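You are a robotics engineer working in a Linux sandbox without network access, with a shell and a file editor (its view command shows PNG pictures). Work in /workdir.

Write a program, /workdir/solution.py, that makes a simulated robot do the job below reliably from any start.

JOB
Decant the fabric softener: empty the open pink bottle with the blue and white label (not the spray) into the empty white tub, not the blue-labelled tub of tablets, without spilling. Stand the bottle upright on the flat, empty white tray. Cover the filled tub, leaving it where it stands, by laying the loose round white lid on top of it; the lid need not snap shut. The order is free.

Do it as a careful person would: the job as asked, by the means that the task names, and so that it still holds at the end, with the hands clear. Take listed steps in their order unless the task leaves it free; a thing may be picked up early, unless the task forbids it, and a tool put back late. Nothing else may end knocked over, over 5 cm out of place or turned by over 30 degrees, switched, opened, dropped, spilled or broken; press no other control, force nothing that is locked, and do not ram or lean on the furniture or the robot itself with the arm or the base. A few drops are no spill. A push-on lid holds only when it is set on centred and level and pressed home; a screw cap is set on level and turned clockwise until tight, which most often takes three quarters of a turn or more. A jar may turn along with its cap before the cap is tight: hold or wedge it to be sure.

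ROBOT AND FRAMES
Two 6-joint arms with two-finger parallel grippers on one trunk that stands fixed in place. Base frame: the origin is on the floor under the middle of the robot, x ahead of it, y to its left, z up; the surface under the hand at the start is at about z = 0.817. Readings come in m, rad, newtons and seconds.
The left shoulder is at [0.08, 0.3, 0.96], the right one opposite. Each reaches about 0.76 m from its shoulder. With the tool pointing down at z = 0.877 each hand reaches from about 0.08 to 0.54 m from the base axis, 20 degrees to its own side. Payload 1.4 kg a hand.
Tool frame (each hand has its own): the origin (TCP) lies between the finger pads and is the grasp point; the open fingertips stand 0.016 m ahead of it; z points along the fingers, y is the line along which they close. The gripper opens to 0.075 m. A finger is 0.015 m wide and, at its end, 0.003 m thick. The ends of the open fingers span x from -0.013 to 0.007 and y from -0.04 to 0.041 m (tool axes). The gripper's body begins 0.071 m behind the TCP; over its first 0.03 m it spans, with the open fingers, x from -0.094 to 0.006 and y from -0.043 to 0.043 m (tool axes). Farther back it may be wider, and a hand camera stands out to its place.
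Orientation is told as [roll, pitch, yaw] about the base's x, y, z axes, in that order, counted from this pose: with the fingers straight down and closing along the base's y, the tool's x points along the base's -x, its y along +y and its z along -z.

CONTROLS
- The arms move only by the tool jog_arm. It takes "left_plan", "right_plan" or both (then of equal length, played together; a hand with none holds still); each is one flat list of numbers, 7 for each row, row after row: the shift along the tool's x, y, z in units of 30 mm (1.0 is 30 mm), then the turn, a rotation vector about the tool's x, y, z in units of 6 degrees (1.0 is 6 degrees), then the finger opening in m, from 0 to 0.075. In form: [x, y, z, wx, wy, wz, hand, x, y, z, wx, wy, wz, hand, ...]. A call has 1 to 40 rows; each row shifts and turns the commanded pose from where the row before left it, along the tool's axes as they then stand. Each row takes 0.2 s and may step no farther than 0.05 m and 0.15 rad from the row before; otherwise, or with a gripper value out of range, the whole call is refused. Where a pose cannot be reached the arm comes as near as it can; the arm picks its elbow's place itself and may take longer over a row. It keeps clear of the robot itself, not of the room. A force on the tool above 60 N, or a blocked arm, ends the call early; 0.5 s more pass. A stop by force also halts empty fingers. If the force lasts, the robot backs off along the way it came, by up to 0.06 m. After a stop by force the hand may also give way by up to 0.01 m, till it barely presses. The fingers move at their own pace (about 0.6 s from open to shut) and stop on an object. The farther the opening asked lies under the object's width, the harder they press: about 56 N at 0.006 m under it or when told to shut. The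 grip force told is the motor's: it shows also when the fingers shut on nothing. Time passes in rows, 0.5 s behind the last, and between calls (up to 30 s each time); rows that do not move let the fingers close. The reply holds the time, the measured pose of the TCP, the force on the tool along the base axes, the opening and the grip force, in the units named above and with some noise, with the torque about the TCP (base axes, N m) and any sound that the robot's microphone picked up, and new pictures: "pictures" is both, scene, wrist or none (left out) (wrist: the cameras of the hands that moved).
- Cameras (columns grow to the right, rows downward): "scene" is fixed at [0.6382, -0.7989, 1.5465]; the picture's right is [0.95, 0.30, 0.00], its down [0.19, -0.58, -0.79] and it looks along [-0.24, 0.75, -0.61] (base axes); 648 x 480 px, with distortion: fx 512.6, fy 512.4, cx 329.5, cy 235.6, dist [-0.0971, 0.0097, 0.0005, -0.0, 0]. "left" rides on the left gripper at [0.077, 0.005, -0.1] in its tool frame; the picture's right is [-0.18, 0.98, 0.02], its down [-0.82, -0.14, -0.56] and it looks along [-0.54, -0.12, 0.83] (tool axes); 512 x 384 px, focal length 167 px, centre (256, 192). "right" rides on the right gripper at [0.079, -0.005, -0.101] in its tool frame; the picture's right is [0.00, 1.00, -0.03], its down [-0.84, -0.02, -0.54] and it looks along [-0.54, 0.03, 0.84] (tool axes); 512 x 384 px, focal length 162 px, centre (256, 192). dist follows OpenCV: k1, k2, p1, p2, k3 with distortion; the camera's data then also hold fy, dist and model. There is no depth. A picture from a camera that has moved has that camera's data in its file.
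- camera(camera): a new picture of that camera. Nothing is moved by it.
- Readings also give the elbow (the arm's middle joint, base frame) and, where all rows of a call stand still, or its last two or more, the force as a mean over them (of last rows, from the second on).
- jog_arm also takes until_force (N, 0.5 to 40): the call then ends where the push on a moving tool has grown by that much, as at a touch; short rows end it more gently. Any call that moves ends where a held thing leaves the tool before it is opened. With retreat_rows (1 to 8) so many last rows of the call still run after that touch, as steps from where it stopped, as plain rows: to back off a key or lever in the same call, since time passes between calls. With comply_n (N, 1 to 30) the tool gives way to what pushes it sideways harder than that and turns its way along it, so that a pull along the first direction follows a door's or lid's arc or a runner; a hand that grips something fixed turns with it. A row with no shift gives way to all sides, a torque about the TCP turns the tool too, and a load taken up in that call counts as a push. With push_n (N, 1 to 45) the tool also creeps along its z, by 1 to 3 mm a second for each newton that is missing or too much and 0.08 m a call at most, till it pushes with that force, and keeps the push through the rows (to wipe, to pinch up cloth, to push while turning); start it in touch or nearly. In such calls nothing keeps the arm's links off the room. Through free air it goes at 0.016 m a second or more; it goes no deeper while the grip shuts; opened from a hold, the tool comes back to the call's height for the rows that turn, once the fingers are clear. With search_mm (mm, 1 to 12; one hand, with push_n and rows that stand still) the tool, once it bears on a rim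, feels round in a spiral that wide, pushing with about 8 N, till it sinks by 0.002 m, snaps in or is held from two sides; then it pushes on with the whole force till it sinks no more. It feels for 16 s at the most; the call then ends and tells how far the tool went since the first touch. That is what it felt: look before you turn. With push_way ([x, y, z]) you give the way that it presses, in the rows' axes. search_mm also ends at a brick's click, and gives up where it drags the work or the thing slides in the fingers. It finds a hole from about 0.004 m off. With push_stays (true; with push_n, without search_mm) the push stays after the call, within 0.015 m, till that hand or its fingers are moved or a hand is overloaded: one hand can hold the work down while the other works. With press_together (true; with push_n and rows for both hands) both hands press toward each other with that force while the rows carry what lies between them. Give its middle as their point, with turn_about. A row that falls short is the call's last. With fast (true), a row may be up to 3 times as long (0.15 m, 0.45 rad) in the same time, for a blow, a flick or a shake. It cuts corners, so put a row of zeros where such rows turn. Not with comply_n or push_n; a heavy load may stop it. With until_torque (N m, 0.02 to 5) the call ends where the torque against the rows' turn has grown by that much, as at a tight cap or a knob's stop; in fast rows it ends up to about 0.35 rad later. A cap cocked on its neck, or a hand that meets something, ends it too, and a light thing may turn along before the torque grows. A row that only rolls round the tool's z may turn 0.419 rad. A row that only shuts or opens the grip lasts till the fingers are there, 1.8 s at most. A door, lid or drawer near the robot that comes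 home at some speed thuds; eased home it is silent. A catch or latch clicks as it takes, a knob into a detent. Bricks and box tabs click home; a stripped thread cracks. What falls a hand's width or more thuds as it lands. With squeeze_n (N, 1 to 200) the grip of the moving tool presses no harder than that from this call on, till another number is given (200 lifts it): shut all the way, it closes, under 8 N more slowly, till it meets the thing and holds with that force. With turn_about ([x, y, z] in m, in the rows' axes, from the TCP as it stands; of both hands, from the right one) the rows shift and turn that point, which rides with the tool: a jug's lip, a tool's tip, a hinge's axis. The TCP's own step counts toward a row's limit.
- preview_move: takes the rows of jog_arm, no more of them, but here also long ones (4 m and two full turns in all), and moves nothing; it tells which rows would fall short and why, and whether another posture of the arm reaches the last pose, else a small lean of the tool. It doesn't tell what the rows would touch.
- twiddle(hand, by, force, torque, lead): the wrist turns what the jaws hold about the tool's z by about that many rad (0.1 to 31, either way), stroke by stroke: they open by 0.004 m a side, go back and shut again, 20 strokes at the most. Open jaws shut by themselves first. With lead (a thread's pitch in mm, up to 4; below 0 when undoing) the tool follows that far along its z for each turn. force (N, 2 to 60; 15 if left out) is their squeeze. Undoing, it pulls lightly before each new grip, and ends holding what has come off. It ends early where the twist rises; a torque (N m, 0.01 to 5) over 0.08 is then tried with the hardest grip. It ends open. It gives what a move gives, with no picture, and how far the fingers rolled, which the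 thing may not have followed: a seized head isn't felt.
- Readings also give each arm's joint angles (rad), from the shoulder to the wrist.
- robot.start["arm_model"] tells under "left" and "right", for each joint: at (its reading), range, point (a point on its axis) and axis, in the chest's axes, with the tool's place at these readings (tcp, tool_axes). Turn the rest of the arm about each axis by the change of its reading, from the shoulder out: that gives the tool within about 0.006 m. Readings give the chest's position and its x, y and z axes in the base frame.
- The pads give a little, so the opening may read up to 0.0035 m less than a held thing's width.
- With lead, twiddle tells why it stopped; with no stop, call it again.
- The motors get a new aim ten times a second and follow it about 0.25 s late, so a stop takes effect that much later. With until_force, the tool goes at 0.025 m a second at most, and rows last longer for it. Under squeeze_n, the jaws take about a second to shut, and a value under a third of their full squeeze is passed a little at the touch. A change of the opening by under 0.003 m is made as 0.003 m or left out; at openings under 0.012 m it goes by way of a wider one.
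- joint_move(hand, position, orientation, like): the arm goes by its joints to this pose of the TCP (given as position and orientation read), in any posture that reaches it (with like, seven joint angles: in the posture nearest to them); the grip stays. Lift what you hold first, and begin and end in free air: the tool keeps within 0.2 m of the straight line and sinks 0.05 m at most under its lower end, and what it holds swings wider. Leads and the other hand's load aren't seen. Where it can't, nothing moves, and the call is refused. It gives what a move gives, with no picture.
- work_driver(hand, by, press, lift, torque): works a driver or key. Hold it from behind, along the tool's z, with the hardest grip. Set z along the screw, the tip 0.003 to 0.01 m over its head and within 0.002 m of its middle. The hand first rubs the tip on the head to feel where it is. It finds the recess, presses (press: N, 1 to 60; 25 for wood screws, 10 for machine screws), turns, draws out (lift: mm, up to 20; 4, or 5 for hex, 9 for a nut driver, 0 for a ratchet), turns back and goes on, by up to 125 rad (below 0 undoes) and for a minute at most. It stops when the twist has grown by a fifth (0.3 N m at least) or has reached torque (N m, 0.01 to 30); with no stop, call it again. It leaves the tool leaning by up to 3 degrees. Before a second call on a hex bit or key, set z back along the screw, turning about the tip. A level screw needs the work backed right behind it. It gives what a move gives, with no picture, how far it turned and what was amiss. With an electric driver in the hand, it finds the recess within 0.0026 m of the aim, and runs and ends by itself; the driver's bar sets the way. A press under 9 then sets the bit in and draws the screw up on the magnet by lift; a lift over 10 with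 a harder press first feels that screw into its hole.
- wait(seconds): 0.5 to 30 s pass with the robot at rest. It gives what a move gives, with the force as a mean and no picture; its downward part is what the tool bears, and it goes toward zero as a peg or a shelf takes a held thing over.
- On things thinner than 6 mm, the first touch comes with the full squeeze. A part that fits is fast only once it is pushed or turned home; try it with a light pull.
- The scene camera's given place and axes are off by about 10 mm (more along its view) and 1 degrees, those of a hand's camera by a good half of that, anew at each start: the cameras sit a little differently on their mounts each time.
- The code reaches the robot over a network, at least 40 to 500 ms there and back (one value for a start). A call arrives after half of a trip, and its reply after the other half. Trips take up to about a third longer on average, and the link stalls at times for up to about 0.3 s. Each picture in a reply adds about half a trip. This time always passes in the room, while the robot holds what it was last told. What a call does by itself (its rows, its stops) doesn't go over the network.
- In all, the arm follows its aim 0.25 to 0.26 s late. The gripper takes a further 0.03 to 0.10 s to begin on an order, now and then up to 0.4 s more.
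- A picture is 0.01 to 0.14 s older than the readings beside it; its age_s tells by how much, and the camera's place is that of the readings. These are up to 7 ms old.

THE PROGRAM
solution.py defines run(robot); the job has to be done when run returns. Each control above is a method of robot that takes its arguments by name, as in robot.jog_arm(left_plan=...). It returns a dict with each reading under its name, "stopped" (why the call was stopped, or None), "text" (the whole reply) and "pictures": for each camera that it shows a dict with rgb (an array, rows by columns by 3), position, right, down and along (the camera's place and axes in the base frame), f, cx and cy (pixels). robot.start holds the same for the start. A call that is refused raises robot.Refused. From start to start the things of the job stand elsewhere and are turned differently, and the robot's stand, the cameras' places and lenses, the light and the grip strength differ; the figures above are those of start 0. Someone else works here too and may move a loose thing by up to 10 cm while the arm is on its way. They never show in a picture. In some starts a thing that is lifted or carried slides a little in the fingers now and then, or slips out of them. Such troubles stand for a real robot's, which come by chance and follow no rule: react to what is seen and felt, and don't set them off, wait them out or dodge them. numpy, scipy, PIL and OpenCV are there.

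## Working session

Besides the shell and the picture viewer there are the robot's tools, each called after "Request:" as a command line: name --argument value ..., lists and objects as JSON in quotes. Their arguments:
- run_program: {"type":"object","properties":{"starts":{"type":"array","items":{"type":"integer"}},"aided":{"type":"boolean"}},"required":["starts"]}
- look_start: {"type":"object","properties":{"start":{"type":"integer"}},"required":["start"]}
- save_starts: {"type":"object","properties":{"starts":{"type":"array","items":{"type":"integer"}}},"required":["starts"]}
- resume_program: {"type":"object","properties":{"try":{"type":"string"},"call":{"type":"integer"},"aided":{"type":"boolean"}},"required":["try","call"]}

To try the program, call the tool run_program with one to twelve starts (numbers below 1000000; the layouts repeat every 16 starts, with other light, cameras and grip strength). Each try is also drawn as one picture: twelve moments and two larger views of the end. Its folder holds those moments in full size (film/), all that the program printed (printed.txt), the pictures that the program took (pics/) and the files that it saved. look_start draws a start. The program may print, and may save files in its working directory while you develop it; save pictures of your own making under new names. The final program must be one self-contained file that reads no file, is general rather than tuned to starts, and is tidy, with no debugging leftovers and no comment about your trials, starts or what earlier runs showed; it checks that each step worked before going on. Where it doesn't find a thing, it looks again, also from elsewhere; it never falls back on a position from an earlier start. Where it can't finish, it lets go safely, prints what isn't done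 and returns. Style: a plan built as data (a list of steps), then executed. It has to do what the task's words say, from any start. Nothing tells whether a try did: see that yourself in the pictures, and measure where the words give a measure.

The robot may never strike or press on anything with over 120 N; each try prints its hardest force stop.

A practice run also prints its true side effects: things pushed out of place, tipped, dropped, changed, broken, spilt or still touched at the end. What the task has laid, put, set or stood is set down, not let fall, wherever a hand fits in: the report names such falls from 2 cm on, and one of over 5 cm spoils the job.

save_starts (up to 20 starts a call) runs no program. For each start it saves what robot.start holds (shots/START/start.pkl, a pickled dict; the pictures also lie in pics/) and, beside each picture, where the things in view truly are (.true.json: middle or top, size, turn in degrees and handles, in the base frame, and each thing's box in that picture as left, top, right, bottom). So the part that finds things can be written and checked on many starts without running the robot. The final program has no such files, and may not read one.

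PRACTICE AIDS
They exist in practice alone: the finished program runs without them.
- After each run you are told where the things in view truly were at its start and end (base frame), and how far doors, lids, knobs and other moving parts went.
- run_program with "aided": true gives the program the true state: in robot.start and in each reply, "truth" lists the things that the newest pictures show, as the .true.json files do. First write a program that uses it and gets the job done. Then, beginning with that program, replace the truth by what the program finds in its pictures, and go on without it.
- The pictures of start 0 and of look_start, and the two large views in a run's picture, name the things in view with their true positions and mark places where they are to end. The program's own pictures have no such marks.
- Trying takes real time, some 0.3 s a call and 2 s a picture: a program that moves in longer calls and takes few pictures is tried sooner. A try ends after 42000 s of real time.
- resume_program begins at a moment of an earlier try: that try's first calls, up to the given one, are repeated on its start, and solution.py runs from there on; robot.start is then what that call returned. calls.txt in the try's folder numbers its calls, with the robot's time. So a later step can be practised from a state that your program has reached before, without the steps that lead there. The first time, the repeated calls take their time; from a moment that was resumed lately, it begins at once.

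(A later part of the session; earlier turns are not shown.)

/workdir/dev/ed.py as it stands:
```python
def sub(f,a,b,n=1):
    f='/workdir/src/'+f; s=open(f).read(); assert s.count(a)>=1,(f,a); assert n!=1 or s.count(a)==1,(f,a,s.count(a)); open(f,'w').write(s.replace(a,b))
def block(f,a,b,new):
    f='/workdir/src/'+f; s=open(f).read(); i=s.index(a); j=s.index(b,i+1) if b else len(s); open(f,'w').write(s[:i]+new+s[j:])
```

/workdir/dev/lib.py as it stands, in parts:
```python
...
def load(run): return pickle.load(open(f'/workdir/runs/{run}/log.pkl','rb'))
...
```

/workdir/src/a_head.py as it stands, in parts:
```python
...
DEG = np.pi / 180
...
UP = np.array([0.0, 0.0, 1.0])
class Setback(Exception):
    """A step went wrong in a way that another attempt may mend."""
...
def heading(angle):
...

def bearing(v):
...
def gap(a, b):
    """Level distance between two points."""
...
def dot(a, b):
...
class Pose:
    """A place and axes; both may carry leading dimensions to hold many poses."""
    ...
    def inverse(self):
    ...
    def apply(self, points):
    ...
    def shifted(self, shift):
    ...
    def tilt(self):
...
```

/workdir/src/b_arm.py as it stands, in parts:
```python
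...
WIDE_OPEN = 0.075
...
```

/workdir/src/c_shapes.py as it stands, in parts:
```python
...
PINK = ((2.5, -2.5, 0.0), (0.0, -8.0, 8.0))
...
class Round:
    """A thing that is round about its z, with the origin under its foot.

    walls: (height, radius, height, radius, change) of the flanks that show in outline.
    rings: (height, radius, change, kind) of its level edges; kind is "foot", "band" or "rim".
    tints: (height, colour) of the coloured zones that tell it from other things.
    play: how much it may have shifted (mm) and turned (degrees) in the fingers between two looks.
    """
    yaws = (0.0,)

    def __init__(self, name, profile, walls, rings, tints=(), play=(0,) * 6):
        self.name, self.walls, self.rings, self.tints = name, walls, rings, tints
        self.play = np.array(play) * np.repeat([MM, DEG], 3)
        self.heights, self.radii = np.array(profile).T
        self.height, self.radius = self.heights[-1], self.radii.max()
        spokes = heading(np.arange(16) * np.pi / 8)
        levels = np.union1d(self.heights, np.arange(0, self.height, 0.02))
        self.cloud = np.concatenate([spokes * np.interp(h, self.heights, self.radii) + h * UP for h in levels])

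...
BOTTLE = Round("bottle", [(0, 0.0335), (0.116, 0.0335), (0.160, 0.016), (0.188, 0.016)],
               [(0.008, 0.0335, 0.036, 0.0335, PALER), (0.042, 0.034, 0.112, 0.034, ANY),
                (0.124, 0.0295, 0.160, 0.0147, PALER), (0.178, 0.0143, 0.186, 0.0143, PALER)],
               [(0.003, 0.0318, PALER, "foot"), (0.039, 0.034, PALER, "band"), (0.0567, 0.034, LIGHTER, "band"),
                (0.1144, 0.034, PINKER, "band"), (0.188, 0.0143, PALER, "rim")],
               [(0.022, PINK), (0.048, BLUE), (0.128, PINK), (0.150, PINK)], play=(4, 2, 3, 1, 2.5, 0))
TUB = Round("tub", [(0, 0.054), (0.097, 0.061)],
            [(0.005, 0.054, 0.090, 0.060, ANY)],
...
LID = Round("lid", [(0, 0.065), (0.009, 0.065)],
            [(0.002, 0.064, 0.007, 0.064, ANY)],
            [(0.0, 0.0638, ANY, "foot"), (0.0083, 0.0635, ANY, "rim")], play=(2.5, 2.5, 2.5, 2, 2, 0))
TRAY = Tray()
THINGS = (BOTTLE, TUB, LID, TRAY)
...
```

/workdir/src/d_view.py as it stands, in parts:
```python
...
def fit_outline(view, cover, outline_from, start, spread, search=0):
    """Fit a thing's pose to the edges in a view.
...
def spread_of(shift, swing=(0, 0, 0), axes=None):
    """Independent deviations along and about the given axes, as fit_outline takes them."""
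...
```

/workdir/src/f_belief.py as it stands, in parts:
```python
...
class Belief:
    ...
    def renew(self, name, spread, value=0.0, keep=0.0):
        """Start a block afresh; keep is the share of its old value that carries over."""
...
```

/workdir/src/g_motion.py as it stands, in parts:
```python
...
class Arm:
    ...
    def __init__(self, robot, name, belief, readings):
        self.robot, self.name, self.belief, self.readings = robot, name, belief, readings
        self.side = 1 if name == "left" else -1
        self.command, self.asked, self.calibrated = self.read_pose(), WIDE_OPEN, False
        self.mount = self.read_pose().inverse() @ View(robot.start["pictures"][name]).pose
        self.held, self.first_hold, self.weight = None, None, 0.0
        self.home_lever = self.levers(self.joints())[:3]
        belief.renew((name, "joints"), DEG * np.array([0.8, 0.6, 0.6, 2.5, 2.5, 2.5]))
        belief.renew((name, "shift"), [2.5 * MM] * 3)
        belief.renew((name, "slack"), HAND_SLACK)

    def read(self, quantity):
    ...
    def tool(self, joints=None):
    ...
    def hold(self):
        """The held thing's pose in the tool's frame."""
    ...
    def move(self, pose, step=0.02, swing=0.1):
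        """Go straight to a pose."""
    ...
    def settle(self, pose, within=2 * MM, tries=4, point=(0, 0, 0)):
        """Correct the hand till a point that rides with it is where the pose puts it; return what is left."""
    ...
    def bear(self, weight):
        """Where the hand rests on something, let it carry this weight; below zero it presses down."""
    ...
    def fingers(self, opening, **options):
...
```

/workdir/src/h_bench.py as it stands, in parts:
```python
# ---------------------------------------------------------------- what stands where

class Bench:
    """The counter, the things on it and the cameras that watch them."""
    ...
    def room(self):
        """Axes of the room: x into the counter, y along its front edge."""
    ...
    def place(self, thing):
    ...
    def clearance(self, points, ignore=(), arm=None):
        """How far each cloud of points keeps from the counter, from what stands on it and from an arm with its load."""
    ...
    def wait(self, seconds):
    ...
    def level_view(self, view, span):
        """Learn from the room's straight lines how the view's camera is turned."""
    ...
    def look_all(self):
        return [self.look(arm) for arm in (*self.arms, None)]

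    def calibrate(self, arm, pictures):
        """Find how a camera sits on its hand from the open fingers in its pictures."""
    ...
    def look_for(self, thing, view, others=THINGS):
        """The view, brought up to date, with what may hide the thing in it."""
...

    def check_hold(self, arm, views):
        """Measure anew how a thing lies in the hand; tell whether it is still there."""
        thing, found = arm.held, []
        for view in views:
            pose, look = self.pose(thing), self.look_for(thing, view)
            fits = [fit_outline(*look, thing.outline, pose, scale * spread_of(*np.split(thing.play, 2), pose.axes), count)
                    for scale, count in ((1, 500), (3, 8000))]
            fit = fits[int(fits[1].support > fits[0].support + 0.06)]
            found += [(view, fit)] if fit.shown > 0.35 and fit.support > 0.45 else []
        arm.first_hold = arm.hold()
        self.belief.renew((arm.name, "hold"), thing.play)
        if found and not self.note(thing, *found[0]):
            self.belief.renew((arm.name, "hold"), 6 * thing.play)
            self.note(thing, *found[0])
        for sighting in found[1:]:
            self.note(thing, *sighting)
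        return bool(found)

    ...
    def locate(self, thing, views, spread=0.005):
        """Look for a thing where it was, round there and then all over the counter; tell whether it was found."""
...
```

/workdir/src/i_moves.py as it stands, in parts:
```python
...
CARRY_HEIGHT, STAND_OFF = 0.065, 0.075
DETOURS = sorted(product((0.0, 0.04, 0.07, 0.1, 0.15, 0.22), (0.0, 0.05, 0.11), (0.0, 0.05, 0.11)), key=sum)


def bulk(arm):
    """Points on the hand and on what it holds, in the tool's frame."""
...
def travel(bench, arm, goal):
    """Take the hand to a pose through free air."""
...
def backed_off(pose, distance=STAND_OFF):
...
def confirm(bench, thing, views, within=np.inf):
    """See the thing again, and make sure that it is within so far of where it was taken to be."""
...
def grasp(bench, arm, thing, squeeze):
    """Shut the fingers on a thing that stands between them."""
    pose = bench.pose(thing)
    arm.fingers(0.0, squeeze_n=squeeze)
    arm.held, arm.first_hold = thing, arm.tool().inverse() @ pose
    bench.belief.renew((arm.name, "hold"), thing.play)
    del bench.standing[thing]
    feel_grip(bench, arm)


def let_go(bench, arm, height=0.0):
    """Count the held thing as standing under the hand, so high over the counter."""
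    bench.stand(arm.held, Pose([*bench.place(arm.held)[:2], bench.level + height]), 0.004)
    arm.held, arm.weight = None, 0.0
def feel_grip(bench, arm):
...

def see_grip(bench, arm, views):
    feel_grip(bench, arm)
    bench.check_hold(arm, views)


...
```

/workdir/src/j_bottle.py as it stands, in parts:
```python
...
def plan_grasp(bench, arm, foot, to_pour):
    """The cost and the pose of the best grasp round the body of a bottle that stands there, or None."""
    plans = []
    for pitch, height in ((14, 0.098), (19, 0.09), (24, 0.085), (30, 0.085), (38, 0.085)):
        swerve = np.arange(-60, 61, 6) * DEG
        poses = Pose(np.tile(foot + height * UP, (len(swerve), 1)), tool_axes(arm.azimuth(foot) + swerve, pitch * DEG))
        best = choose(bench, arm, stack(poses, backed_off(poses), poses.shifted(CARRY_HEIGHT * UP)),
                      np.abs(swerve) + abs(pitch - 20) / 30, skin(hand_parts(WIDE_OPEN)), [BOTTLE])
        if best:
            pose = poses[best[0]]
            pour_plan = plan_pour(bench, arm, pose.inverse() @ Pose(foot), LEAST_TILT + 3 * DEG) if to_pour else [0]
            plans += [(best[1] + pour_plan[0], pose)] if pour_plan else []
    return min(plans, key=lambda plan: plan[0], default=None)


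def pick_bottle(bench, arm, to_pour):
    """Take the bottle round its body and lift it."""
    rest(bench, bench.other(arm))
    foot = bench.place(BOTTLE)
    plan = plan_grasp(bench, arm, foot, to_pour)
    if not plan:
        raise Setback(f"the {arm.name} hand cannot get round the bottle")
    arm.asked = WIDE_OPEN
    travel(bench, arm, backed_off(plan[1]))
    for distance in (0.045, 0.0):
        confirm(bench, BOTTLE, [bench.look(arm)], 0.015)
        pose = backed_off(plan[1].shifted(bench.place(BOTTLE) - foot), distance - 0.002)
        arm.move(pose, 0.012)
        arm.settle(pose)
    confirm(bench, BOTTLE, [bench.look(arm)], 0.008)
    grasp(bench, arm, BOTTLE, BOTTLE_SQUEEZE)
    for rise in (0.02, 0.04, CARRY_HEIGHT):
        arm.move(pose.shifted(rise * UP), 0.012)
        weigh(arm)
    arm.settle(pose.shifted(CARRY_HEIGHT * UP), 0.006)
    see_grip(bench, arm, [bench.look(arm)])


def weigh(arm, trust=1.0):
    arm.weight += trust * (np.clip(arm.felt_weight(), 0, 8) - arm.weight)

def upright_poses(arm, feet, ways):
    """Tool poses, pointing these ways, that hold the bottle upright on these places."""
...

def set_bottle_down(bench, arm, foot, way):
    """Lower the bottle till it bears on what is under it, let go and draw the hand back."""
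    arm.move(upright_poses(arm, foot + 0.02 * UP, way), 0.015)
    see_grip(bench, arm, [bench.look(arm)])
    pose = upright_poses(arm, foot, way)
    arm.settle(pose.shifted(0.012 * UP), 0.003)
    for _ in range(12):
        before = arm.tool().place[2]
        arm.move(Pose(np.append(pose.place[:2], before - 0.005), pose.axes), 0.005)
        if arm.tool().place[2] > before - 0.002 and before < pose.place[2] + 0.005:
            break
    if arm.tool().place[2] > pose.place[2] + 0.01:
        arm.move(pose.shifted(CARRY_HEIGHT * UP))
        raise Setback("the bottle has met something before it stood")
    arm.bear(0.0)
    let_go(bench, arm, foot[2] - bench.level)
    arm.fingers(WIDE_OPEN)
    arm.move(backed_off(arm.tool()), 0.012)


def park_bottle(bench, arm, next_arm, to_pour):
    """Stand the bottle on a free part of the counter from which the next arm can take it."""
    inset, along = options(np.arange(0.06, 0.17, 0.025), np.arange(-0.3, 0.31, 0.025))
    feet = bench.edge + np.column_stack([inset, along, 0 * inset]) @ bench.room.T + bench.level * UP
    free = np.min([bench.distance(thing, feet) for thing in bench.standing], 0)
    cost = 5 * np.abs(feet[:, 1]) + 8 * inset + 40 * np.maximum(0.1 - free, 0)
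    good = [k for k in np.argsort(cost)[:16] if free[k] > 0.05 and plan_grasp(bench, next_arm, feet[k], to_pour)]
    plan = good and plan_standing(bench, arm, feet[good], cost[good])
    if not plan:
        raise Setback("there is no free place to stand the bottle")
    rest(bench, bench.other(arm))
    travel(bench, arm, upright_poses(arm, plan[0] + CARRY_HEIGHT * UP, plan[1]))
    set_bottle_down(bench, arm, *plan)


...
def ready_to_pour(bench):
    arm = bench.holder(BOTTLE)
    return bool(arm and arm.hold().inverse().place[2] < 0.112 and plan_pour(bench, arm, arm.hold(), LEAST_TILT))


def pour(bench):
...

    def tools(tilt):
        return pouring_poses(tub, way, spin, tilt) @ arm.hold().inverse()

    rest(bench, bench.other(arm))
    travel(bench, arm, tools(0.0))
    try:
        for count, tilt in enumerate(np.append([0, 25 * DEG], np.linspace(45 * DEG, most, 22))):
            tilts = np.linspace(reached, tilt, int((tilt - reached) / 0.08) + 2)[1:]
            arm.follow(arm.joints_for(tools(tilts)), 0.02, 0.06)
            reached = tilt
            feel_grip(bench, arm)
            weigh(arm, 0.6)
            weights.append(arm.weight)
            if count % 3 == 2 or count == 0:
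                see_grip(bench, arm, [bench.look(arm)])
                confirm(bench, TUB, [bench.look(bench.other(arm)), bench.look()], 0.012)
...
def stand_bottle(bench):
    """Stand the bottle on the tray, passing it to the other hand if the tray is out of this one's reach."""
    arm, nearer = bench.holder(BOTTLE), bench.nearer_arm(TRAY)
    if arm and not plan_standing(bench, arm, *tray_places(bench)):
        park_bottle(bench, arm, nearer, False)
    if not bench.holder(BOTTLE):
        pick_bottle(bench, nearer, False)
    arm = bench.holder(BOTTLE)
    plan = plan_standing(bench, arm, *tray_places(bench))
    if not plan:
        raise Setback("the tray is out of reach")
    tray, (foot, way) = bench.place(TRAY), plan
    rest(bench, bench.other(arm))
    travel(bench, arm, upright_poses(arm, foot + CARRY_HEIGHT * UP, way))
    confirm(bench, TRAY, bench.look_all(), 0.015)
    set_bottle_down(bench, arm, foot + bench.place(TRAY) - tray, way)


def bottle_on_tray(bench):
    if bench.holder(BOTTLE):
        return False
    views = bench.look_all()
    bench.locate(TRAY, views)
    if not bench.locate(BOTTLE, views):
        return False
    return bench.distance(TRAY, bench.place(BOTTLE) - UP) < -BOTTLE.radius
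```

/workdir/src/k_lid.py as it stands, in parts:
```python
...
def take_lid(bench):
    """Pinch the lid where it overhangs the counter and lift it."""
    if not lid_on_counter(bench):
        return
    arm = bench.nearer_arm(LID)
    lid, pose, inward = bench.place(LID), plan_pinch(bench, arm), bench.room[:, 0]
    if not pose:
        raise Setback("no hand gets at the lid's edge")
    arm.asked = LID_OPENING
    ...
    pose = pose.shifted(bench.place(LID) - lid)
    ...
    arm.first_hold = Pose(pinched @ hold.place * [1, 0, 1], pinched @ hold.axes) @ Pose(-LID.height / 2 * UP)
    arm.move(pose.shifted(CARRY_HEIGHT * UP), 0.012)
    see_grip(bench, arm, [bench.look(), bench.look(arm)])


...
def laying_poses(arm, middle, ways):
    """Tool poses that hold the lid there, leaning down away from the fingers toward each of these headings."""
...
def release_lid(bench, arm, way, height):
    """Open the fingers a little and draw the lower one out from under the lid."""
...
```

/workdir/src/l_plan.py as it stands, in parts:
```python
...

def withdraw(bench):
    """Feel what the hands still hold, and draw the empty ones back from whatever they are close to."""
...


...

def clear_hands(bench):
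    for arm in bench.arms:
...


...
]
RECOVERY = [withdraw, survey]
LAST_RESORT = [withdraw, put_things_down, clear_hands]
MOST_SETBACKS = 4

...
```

View /workdir/v/m.png

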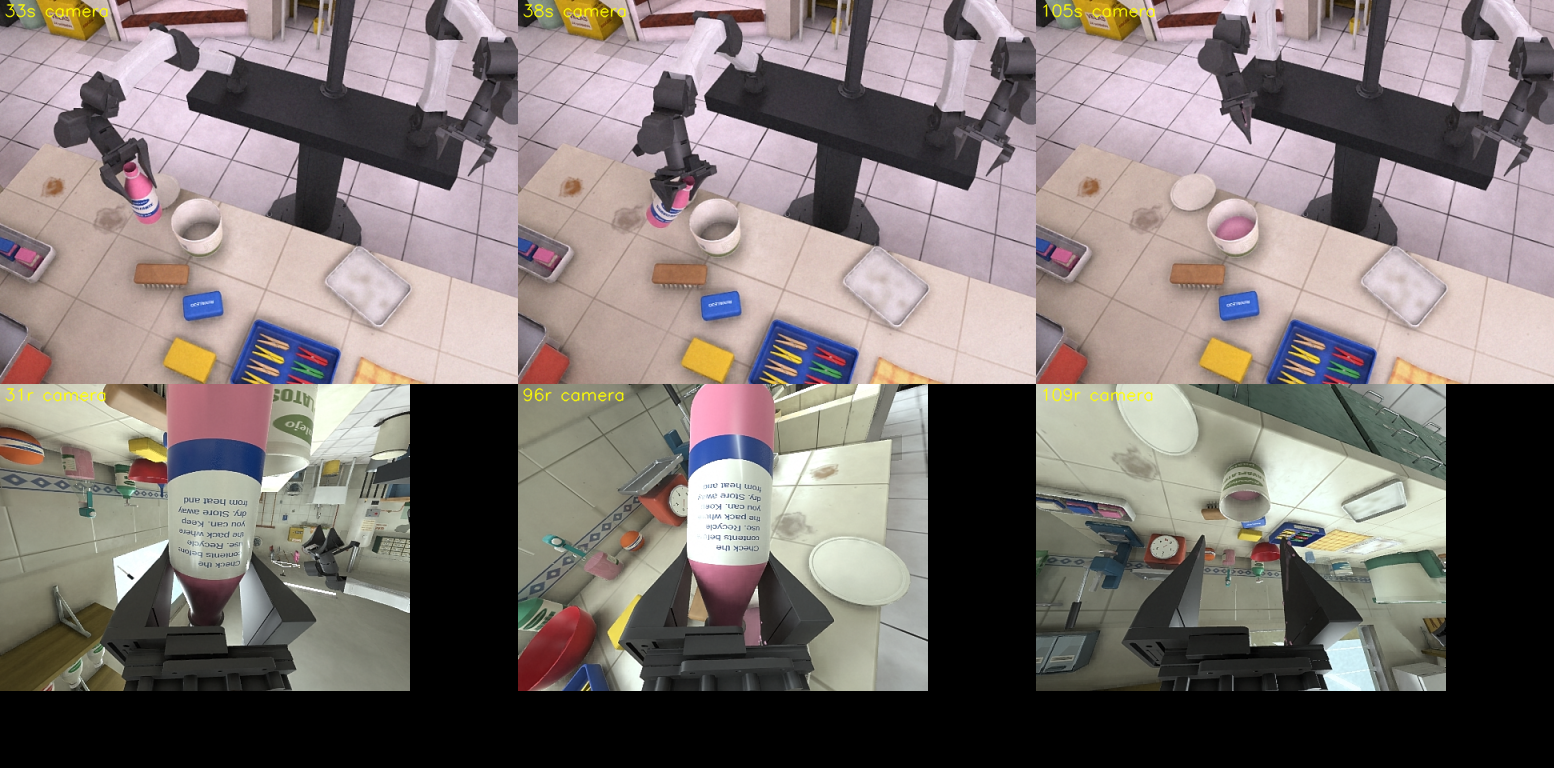

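```bash
cd /workdir/dev && grep -h -A6 ">> take_lid" ../runs/01[12]_*/trace.txt | grep hold | cut -c11-45 | tr '\n' ';' | cut -c1-700; echo; python3 - <<'E'
from ed import *
sub('c_shapes.py','''between two looks.
    """''','''between two looks.
    slides: the larger shifts by which it may have slipped in the fingers.
    """''')
sub('c_shapes.py','''tints=(), play=(0,) * 6):
        self.name, self.walls, self.rings, self.tints = name, walls, rings, tints''','''tints=(), play=(0,) * 6, slides=()):
        self.name, self.walls, self.rings, self.tints, self.slides = name, walls, rings, tints, slides''')
sub('c_shapes.py','(0.150, PINK)], play=(4, 2, 3, 1, 2.5, 0))','(0.150, PINK)],\n               play=(4, 4, 3, 2, 2, 0), slides=np.outer(np.arange(1, 6), -0.02 * UP))')
sub('c_shapes.py','"rim")], play=(2.5, 2.5, 2.5, 2, 2, 0))','"rim")],\n            play=(2.5, 2.5, 2.5, 2, 2, 0), slides=0.018 * heading(np.arange(6) * np.pi / 3))')
block('h_bench.py','    def check_hold(','        arm.first_hold = arm.hold()','''    def check_hold(self, arm, views):
        """Measure anew how a thing lies in the hand; tell whether it is seen there."""
        thing, found = arm.held, []
        for view in views:
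            pose, look = self.pose(thing), self.look_for(thing, view)
            spread = spread_of(*np.split(thing.play, 2), pose.axes)
            fits = [fit_outline(*look, thing.outline, pose @ Pose(slide), scale * spread, count)
                    for slide, scale, count in [(0 * UP, 1, 500), (0 * UP, 3, 8000),
                                                *((slide, 2, 3000) for slide in thing.slides)]]
            fit = max(fits, key=lambda fit: (fit.support + 0.06 * (fit is fits[0])) * min(fit.shown + 0.5, 1))
            found += [(view, fit)] if fit.shown > 0.33 and fit.support > 0.45 else []
''')
sub('g_motion.py','self.held, self.first_hold, self.weight = None, None, 0.0','self.held, self.first_hold, self.taken_from, self.weight = None, None, None, 0.0')
sub('i_moves.py','arm.held, arm.first_hold = thing, arm.tool().inverse() @ pose','arm.held, arm.first_hold, arm.taken_from = thing, arm.tool().inverse() @ pose, pose.place')
sub('i_moves.py','DETOURS = sorted(product((0.0, 0.04, 0.07, 0.1, 0.15, 0.22), (0.0, 0.05, 0.11), (0.0, 0.05, 0.11)), key=sum)',
 'DETOURS = sorted(product((0.0, 0.04, 0.07, 0.1, 0.15, 0.22), (0.0, 0.05, 0.11), (0.0, 0.05, 0.11)),\n                 key=lambda detour: np.dot(detour, (1, 3, 3)))')
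block('i_moves.py','def see_grip(','# ------','''def holds_well(arm):
    """Whether the fingers lie where they have a safe hold: well over the lid's edge, or on the bottle's body."""
    tcp = arm.hold().inverse().place
    if arm.held is LID:
        return gap(tcp, UP) < LID.radius + 0.009
    return tcp[2] < 0.106 and gap(tcp, UP) < 0.016 and arm.read("opening") > 0.057


def see_grip(bench, arm, views):
    feel_grip(bench, arm)
    if not (bench.check_hold(arm, views) and holds_well(arm)):
        raise Setback(f"the {arm.held.name} has slid in the fingers")


''')
f='j_bottle.py'
sub(f,'((14, 0.098), (19, 0.09), (24, 0.085), (30, 0.085), (38, 0.085))','((14, 0.097), (19, 0.086), (24, 0.08), (30, 0.085), (38, 0.085))')
sub(f,'''        weigh(arm)
    arm.settle(pose.shifted(CARRY_HEIGHT * UP), 0.006)
    see_grip(bench, arm, [bench.look(arm)])
''','''        weigh(arm)
        see_grip(bench, arm, [bench.look(arm)])
    arm.settle(pose.shifted(CARRY_HEIGHT * UP), 0.006)
    see_grip(bench, arm, [bench.look(arm)])
''')
block(f,'def set_bottle_down(','def park_bottle','''def set_bottle_down(bench, arm, foot, way):
    """Lower the bottle till it bears on what is under it, let go and draw the hand back."""
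    for height in (0.025, 0.012):
        feel_grip(bench, arm)
        seen = bench.check_hold(arm, [bench.look(arm)])
        if seen and bench.place(BOTTLE)[2] > foot[2] + height - 0.005:
            arm.move(upright_poses(arm, foot + height * UP, way), 0.015)
            arm.settle(upright_poses(arm, foot + height * UP, way), 0.003, 2)
    pose, stalls = upright_poses(arm, foot, way) if seen else arm.tool(), 0
    for _ in range(30):
        before = arm.tool().place[2]
        arm.move(Pose(np.append(pose.place[:2], before - 0.005), pose.axes), 0.005)
        stalls = stalls + 1 if arm.tool().place[2] > before - 0.002 else 0
        if stalls > (0 if seen and before < pose.place[2] + 0.005 else 3):
            break
    if bench.check_hold(arm, [bench.look(arm)]) and bench.place(BOTTLE)[2] > foot[2] + 0.009:
        arm.move(arm.tool().shifted(0.04 * UP))
        raise Setback("the bottle has met something before it stood")
    arm.bear(0.0)
    let_go(bench, arm, foot[2] - bench.level)
    arm.fingers(WIDE_OPEN)
    arm.move(backed_off(arm.tool()), 0.012)


''')
sub(f,'''    cost = 5 * np.abs(feet[:, 1]) + 8 * inset''','''    best_y = bench.place(BOTTLE)[1] if next_arm is arm else 0.0
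    cost = 5 * np.abs(feet[:, 1] - best_y) + 8 * inset''')
sub(f,'np.arange(-0.3, 0.31, 0.025))','np.arange(-0.45, 0.46, 0.025))')
sub(f,'arm and arm.hold().inverse().place[2] < 0.112 and','arm and holds_well(arm) and')
sub(f,'''            tilts = np.linspace(reached''','''            if arm.room(tools(tilt)) < -0.02:
                raise Setback("the hand cannot tip the bottle further as it now holds it")
            tilts = np.linspace(reached''')
sub(f,'''            feel_grip(bench, arm)
            weigh(arm, 0.6)
            weights.append(arm.weight)
            if count % 3 == 2 or count == 0:
                see_grip(bench, arm, [bench.look(arm)])
''','''            see_grip(bench, arm, [bench.look(arm)])
            weigh(arm, 0.6)
            weights.append(arm.weight)
            if count % 3 == 2 or count == 0:
''')
sub(f,'''    confirm(bench, TRAY, bench.look_all(), 0.015)
''','''    views = bench.look_all()
    bench.check_hold(arm, views)
    confirm(bench, TRAY, views, 0.015)
''')
sub('k_lid.py','''    arm.move(pose.shifted(CARRY_HEIGHT * UP), 0.012)
    see_grip(bench, arm, [bench.look(), bench.look(arm)])''','''    arm.move(pose.shifted(CARRY_HEIGHT * UP), 0.012)
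    see_grip(bench, arm, bench.look_all())''')
block('l_plan.py','def withdraw(','def clear_hands','''def put_down(bench, arm):
    """Put what a hand holds back where it was taken from, or the bottle on a nearer free place."""
    if arm.held is LID:
        way = bearing(bench.room[:, 0])
        pose = laying_poses(arm, arm.taken_from + 0.008 * UP, way)
        travel(bench, arm, pose.shifted(0.04 * UP))
        arm.move(pose, 0.008)
        arm.settle(pose)
        release_lid(bench, arm, way, 0.0)
    elif gap(bench.place(BOTTLE), arm.taken_from) < 0.025:
        foot = np.append(bench.place(BOTTLE)[:2], arm.taken_from[2])
        set_bottle_down(bench, arm, foot, bearing(arm.tool().axes[:, 2]))
    else:
        park_bottle(bench, arm, arm, False)


def secure_loads(bench):
    """Feel and see what the hands still hold, and put down what they hold badly."""
    bench.wait(0.5)
    for arm in bench.arms:
        if arm.held:
            feel_grip(bench, arm)
            weigh(arm)
            if not (bench.check_hold(arm, bench.look_all()) and holds_well(arm)):
                put_down(bench, arm)


def empty_hands(bench):
    for arm in bench.arms:
        if arm.held:
            put_down(bench, arm)


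def withdraw(bench):
    """Draw the empty hands straight back from whatever they are close to."""
    for arm in bench.arms:
        if not arm.held:
            arm.weight = 0.0
            if bench.clearance(arm.tool().apply(bulk(arm))) < 0.025:
                arm.move(arm.tool().shifted(-STAND_OFF * arm.tool().axes[:, 2]), 0.012)
            arm.asked = WIDE_OPEN


''')
sub('l_plan.py','RECOVERY = [withdraw, survey]\nLAST_RESORT = [withdraw, put_things_down, clear_hands]\nMOST_SETBACKS = 4','RECOVERY = [secure_loads, withdraw, survey]\nLAST_RESORT = [secure_loads, empty_hands, withdraw, clear_hands]\nMOST_SETBACKS = 7')
sub('h_bench.py','''        return [self.look(arm) for arm in (*self.arms, None)]''','''        """New views from all three cameras, first from that of a hand that holds something."""
        return [self.look(arm) for arm in (*sorted(self.arms, key=lambda arm: not arm.held), None)]''')
E
cat > t18.py <<'E'
# check_hold on logged slipped holds (state rebuilt by hand from the log)
from lib import *
class R: pass
for run,h,g,idx in (('012_start103','left',24,[28]),('012_start103','left',44,[50]),('012_start109','right',24,[28,36,71]),('012_start111','left',24,[29,42,49,82]),('012_start111','left',156,[160,166]),('012_start103','left',69,[73,83,121])):
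    L=load(run); r=R(); r.start=L[0][2]; b=Bench(r); arm=getattr(b,h); cams=[i for i in range(1,g) if L[i][0]=='camera']
    for a in b.arms: b.calibrate(a,[r.start['pictures'][a.name]]+[L[i][2]['pictures'][a.name] for i in cams if L[i][1]['camera']==a.name][:2])
    def V(i,span=3*DEG):
        n=L[i][1]['camera']; a=getattr(b,n) if n!='scene' else None; b.readings.update(next(L[j][2] for j in range(i,-1,-1) if L[j][0]!='camera')); v=b.view(L[i][2]['pictures'][n],a); return b.level_view(v,span) if a else v
    V(5,.17);V(10,.17); vs=[V(i) for i in (11,13,15)]
    for t in THINGS: b.locate(t,vs,0.01 if t is BOTTLE else .005)
    for i in cams[-3:]: b.locate(BOTTLE,[V(i)])
    b.readings.update(L[g][2]); arm.first_hold=arm.tool().inverse()@b.pose(BOTTLE); b.belief.renew((h,'hold'),BOTTLE.play); arm.held=BOTTLE; del b.standing[BOTTLE]
    N=Bench.note; S=[]; b.note=lambda t,v,f:(S.append('%.2f/%.2f'%(f.support,f.shown)),N(b,t,v,f))[1]
    for i in idx: t0=time.time(); S.clear(); print(run,i,b.check_hold(arm,[V(i)]),S,arm.hold().inverse().place*1000,'foot %.0f tilt %.0f'%((b.place(BOTTLE)[2]-b.level)*1000,b.pose(BOTTLE).tilt()/DEG),holds_well(arm),'%.1fs'%(time.time()-t0))
E
python3 t18.py
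```

```text
hold True s0.85/0.9 r0.77/0.5 [ 0.4;hold True s0.80/0.9 r0.81/0.4 [ 0.5;hold True s0.71/0.9 r0.80/0.4 [ 0.5;hold True s0.81/0.8 r0.85/0.5 [ 0.4;hold True s0.57/0.9 r0.87/0.4 [ 0.5;hold True s0.62/1.0 r0.86/0.4 [ 0.4;hold True s0.55/0.9 r0.90/0.4 [ 0.5;hold True s0.71/1.0 r0.80/0.5 [ 0.4;hold True s0.64/0.9 r0.85/0.4 [ 0.5;hold True s0.83/0.8 r0.86/0.5X [ 0.;hold True s0.60/1.0 [ 0.482 -0.285 ;hold True s0.71/0.9 r0.86/0.4 [ 0.5;hold True s0.80/0.8 r0.92/0.4 [ 0.4;hold True s0.80/0.9 r0.86/0.4 [ 0.5;hold True s0.61/0.9 r0.91/0.4 [ 0.4;hold True s0.72/0.9 r0.82/0.5 [ 0.4;

012_start103 28 True ['0.61/0.88', '0.61/0.88'] [ -3.58   2.61 125.69] foot 29 tilt 1 False 0.3s
012_start103 50 True ['0.78/0.43', '0.78/0.43'] [-12.41   5.42 181.85] foot 2 tilt 1 False 0.3s
012_start109 28 True ['0.64/0.83', '0.64/0.83'] [  6.66   5.86 111.67] foot 39 tilt 4 False 0.3s
012_start109 36 True ['0.67/0.85', '0.67/0.85'] [  7.1    6.1  112.22] foot 71 tilt 35 False 0.3s
012_start109 71 True ['0.56/0.84'] [  6.89   5.94 112.27] foot 170 tilt 94 False 0.3s
012_start111 29 True ['0.51/0.65', '0.51/0.65'] [ 21.15  -7.87 147.58] foot -2 tilt 5 False 0.4s
012_start111 42 True ['0.86/0.53', '0.86/0.53'] [ 17.75  -5.83 165.22] foot 1 tilt 0 False 0.3s
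012_start111 49 True ['0.57/0.66', '0.57/0.66'] [ 17.8   -6.78 162.5 ] foot 16 tilt 30 False 0.3s
012_start111 82 False [] [ 17.78  -6.78 162.54] foot 154 tilt 80 False 0.3s
012_start111 160 True ['0.71/0.87', '0.71/0.87'] [  5.39   2.08 123.99] foot 28 tilt 1 False 0.4s
012_start111 166 True ['0.71/0.85'] [  5.13   2.02 124.14] foot 0 tilt 1 False 0.3s
012_start103 73 True ['0.62/0.85'] [ 0.3  -0.18 88.44] foot 72 tilt 1 True 0.3s
012_start103 83 True ['0.59/0.85'] [ 1.58 -0.73 88.54] foot 96 tilt 44 True 0.4s
012_start103 121 True ['0.57/0.80'] [-2.14  1.63 90.03] foot 171 tilt 93 True 0.3s
```

```bash
cd /workdir && ls && ls src dev runs | head -150 && wc -l src/*
```

```text
dev
pics
runs
shots
solution.py
src
start0
v
dev:
build.sh
cal_f.py
cal_s.py
e1.py
e2.py
e3.py
e4.py
ed.py
kin.py
lay.py
lib.py
man.py
mk.sh
mkviews.py
mock.py
mont.py
rd.py
replay.py
rig.py
s1.py
sh.py
spy.py
sq.py
t1.py
t10.py
t11.py
t12.py
t13.py
t14.py
t15.py
t16.py
t17.py
t18.py
t2.py
t3.py
t4.py
t5.py
t6.py
t7.py
t8.py
t9.py
viz.py

runs:
002_start0
003_start0
004_start0
005_start0
007_start1
007_start10
007_start11
007_start14
007_start2
007_start3
007_start4
007_start5
007_start6
007_start7
007_start8
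007_start9
008_start0
009_start0
010_start1
010_start10
010_start13
010_start2
010_start23
010_start3
011_start10
011_start11
011_start23
011_start4
011_start5
011_start6
011_start8
011_start9
012_start100
012_start101
012_start102
012_start103
012_start104
012_start105
012_start106
012_start107
012_start108
012_start109
012_start110
012_start111

src:
a_head.py
b_arm.py
c_shapes.py
d_view.py
e_find.py
f_belief.py
g_motion.py
h_bench.py
i_moves.py
j_bottle.py
k_lid.py
l_plan.py
  109 src/a_head.py
   88 src/b_arm.py
  140 src/c_shapes.py
  189 src/d_view.py
   96 src/e_find.py
   39 src/f_belief.py
  141 src/g_motion.py
  227 src/h_bench.py
  175 src/i_moves.py
  220 src/j_bottle.py
  162 src/k_lid.py
  104 src/l_plan.py
 1690 total
```

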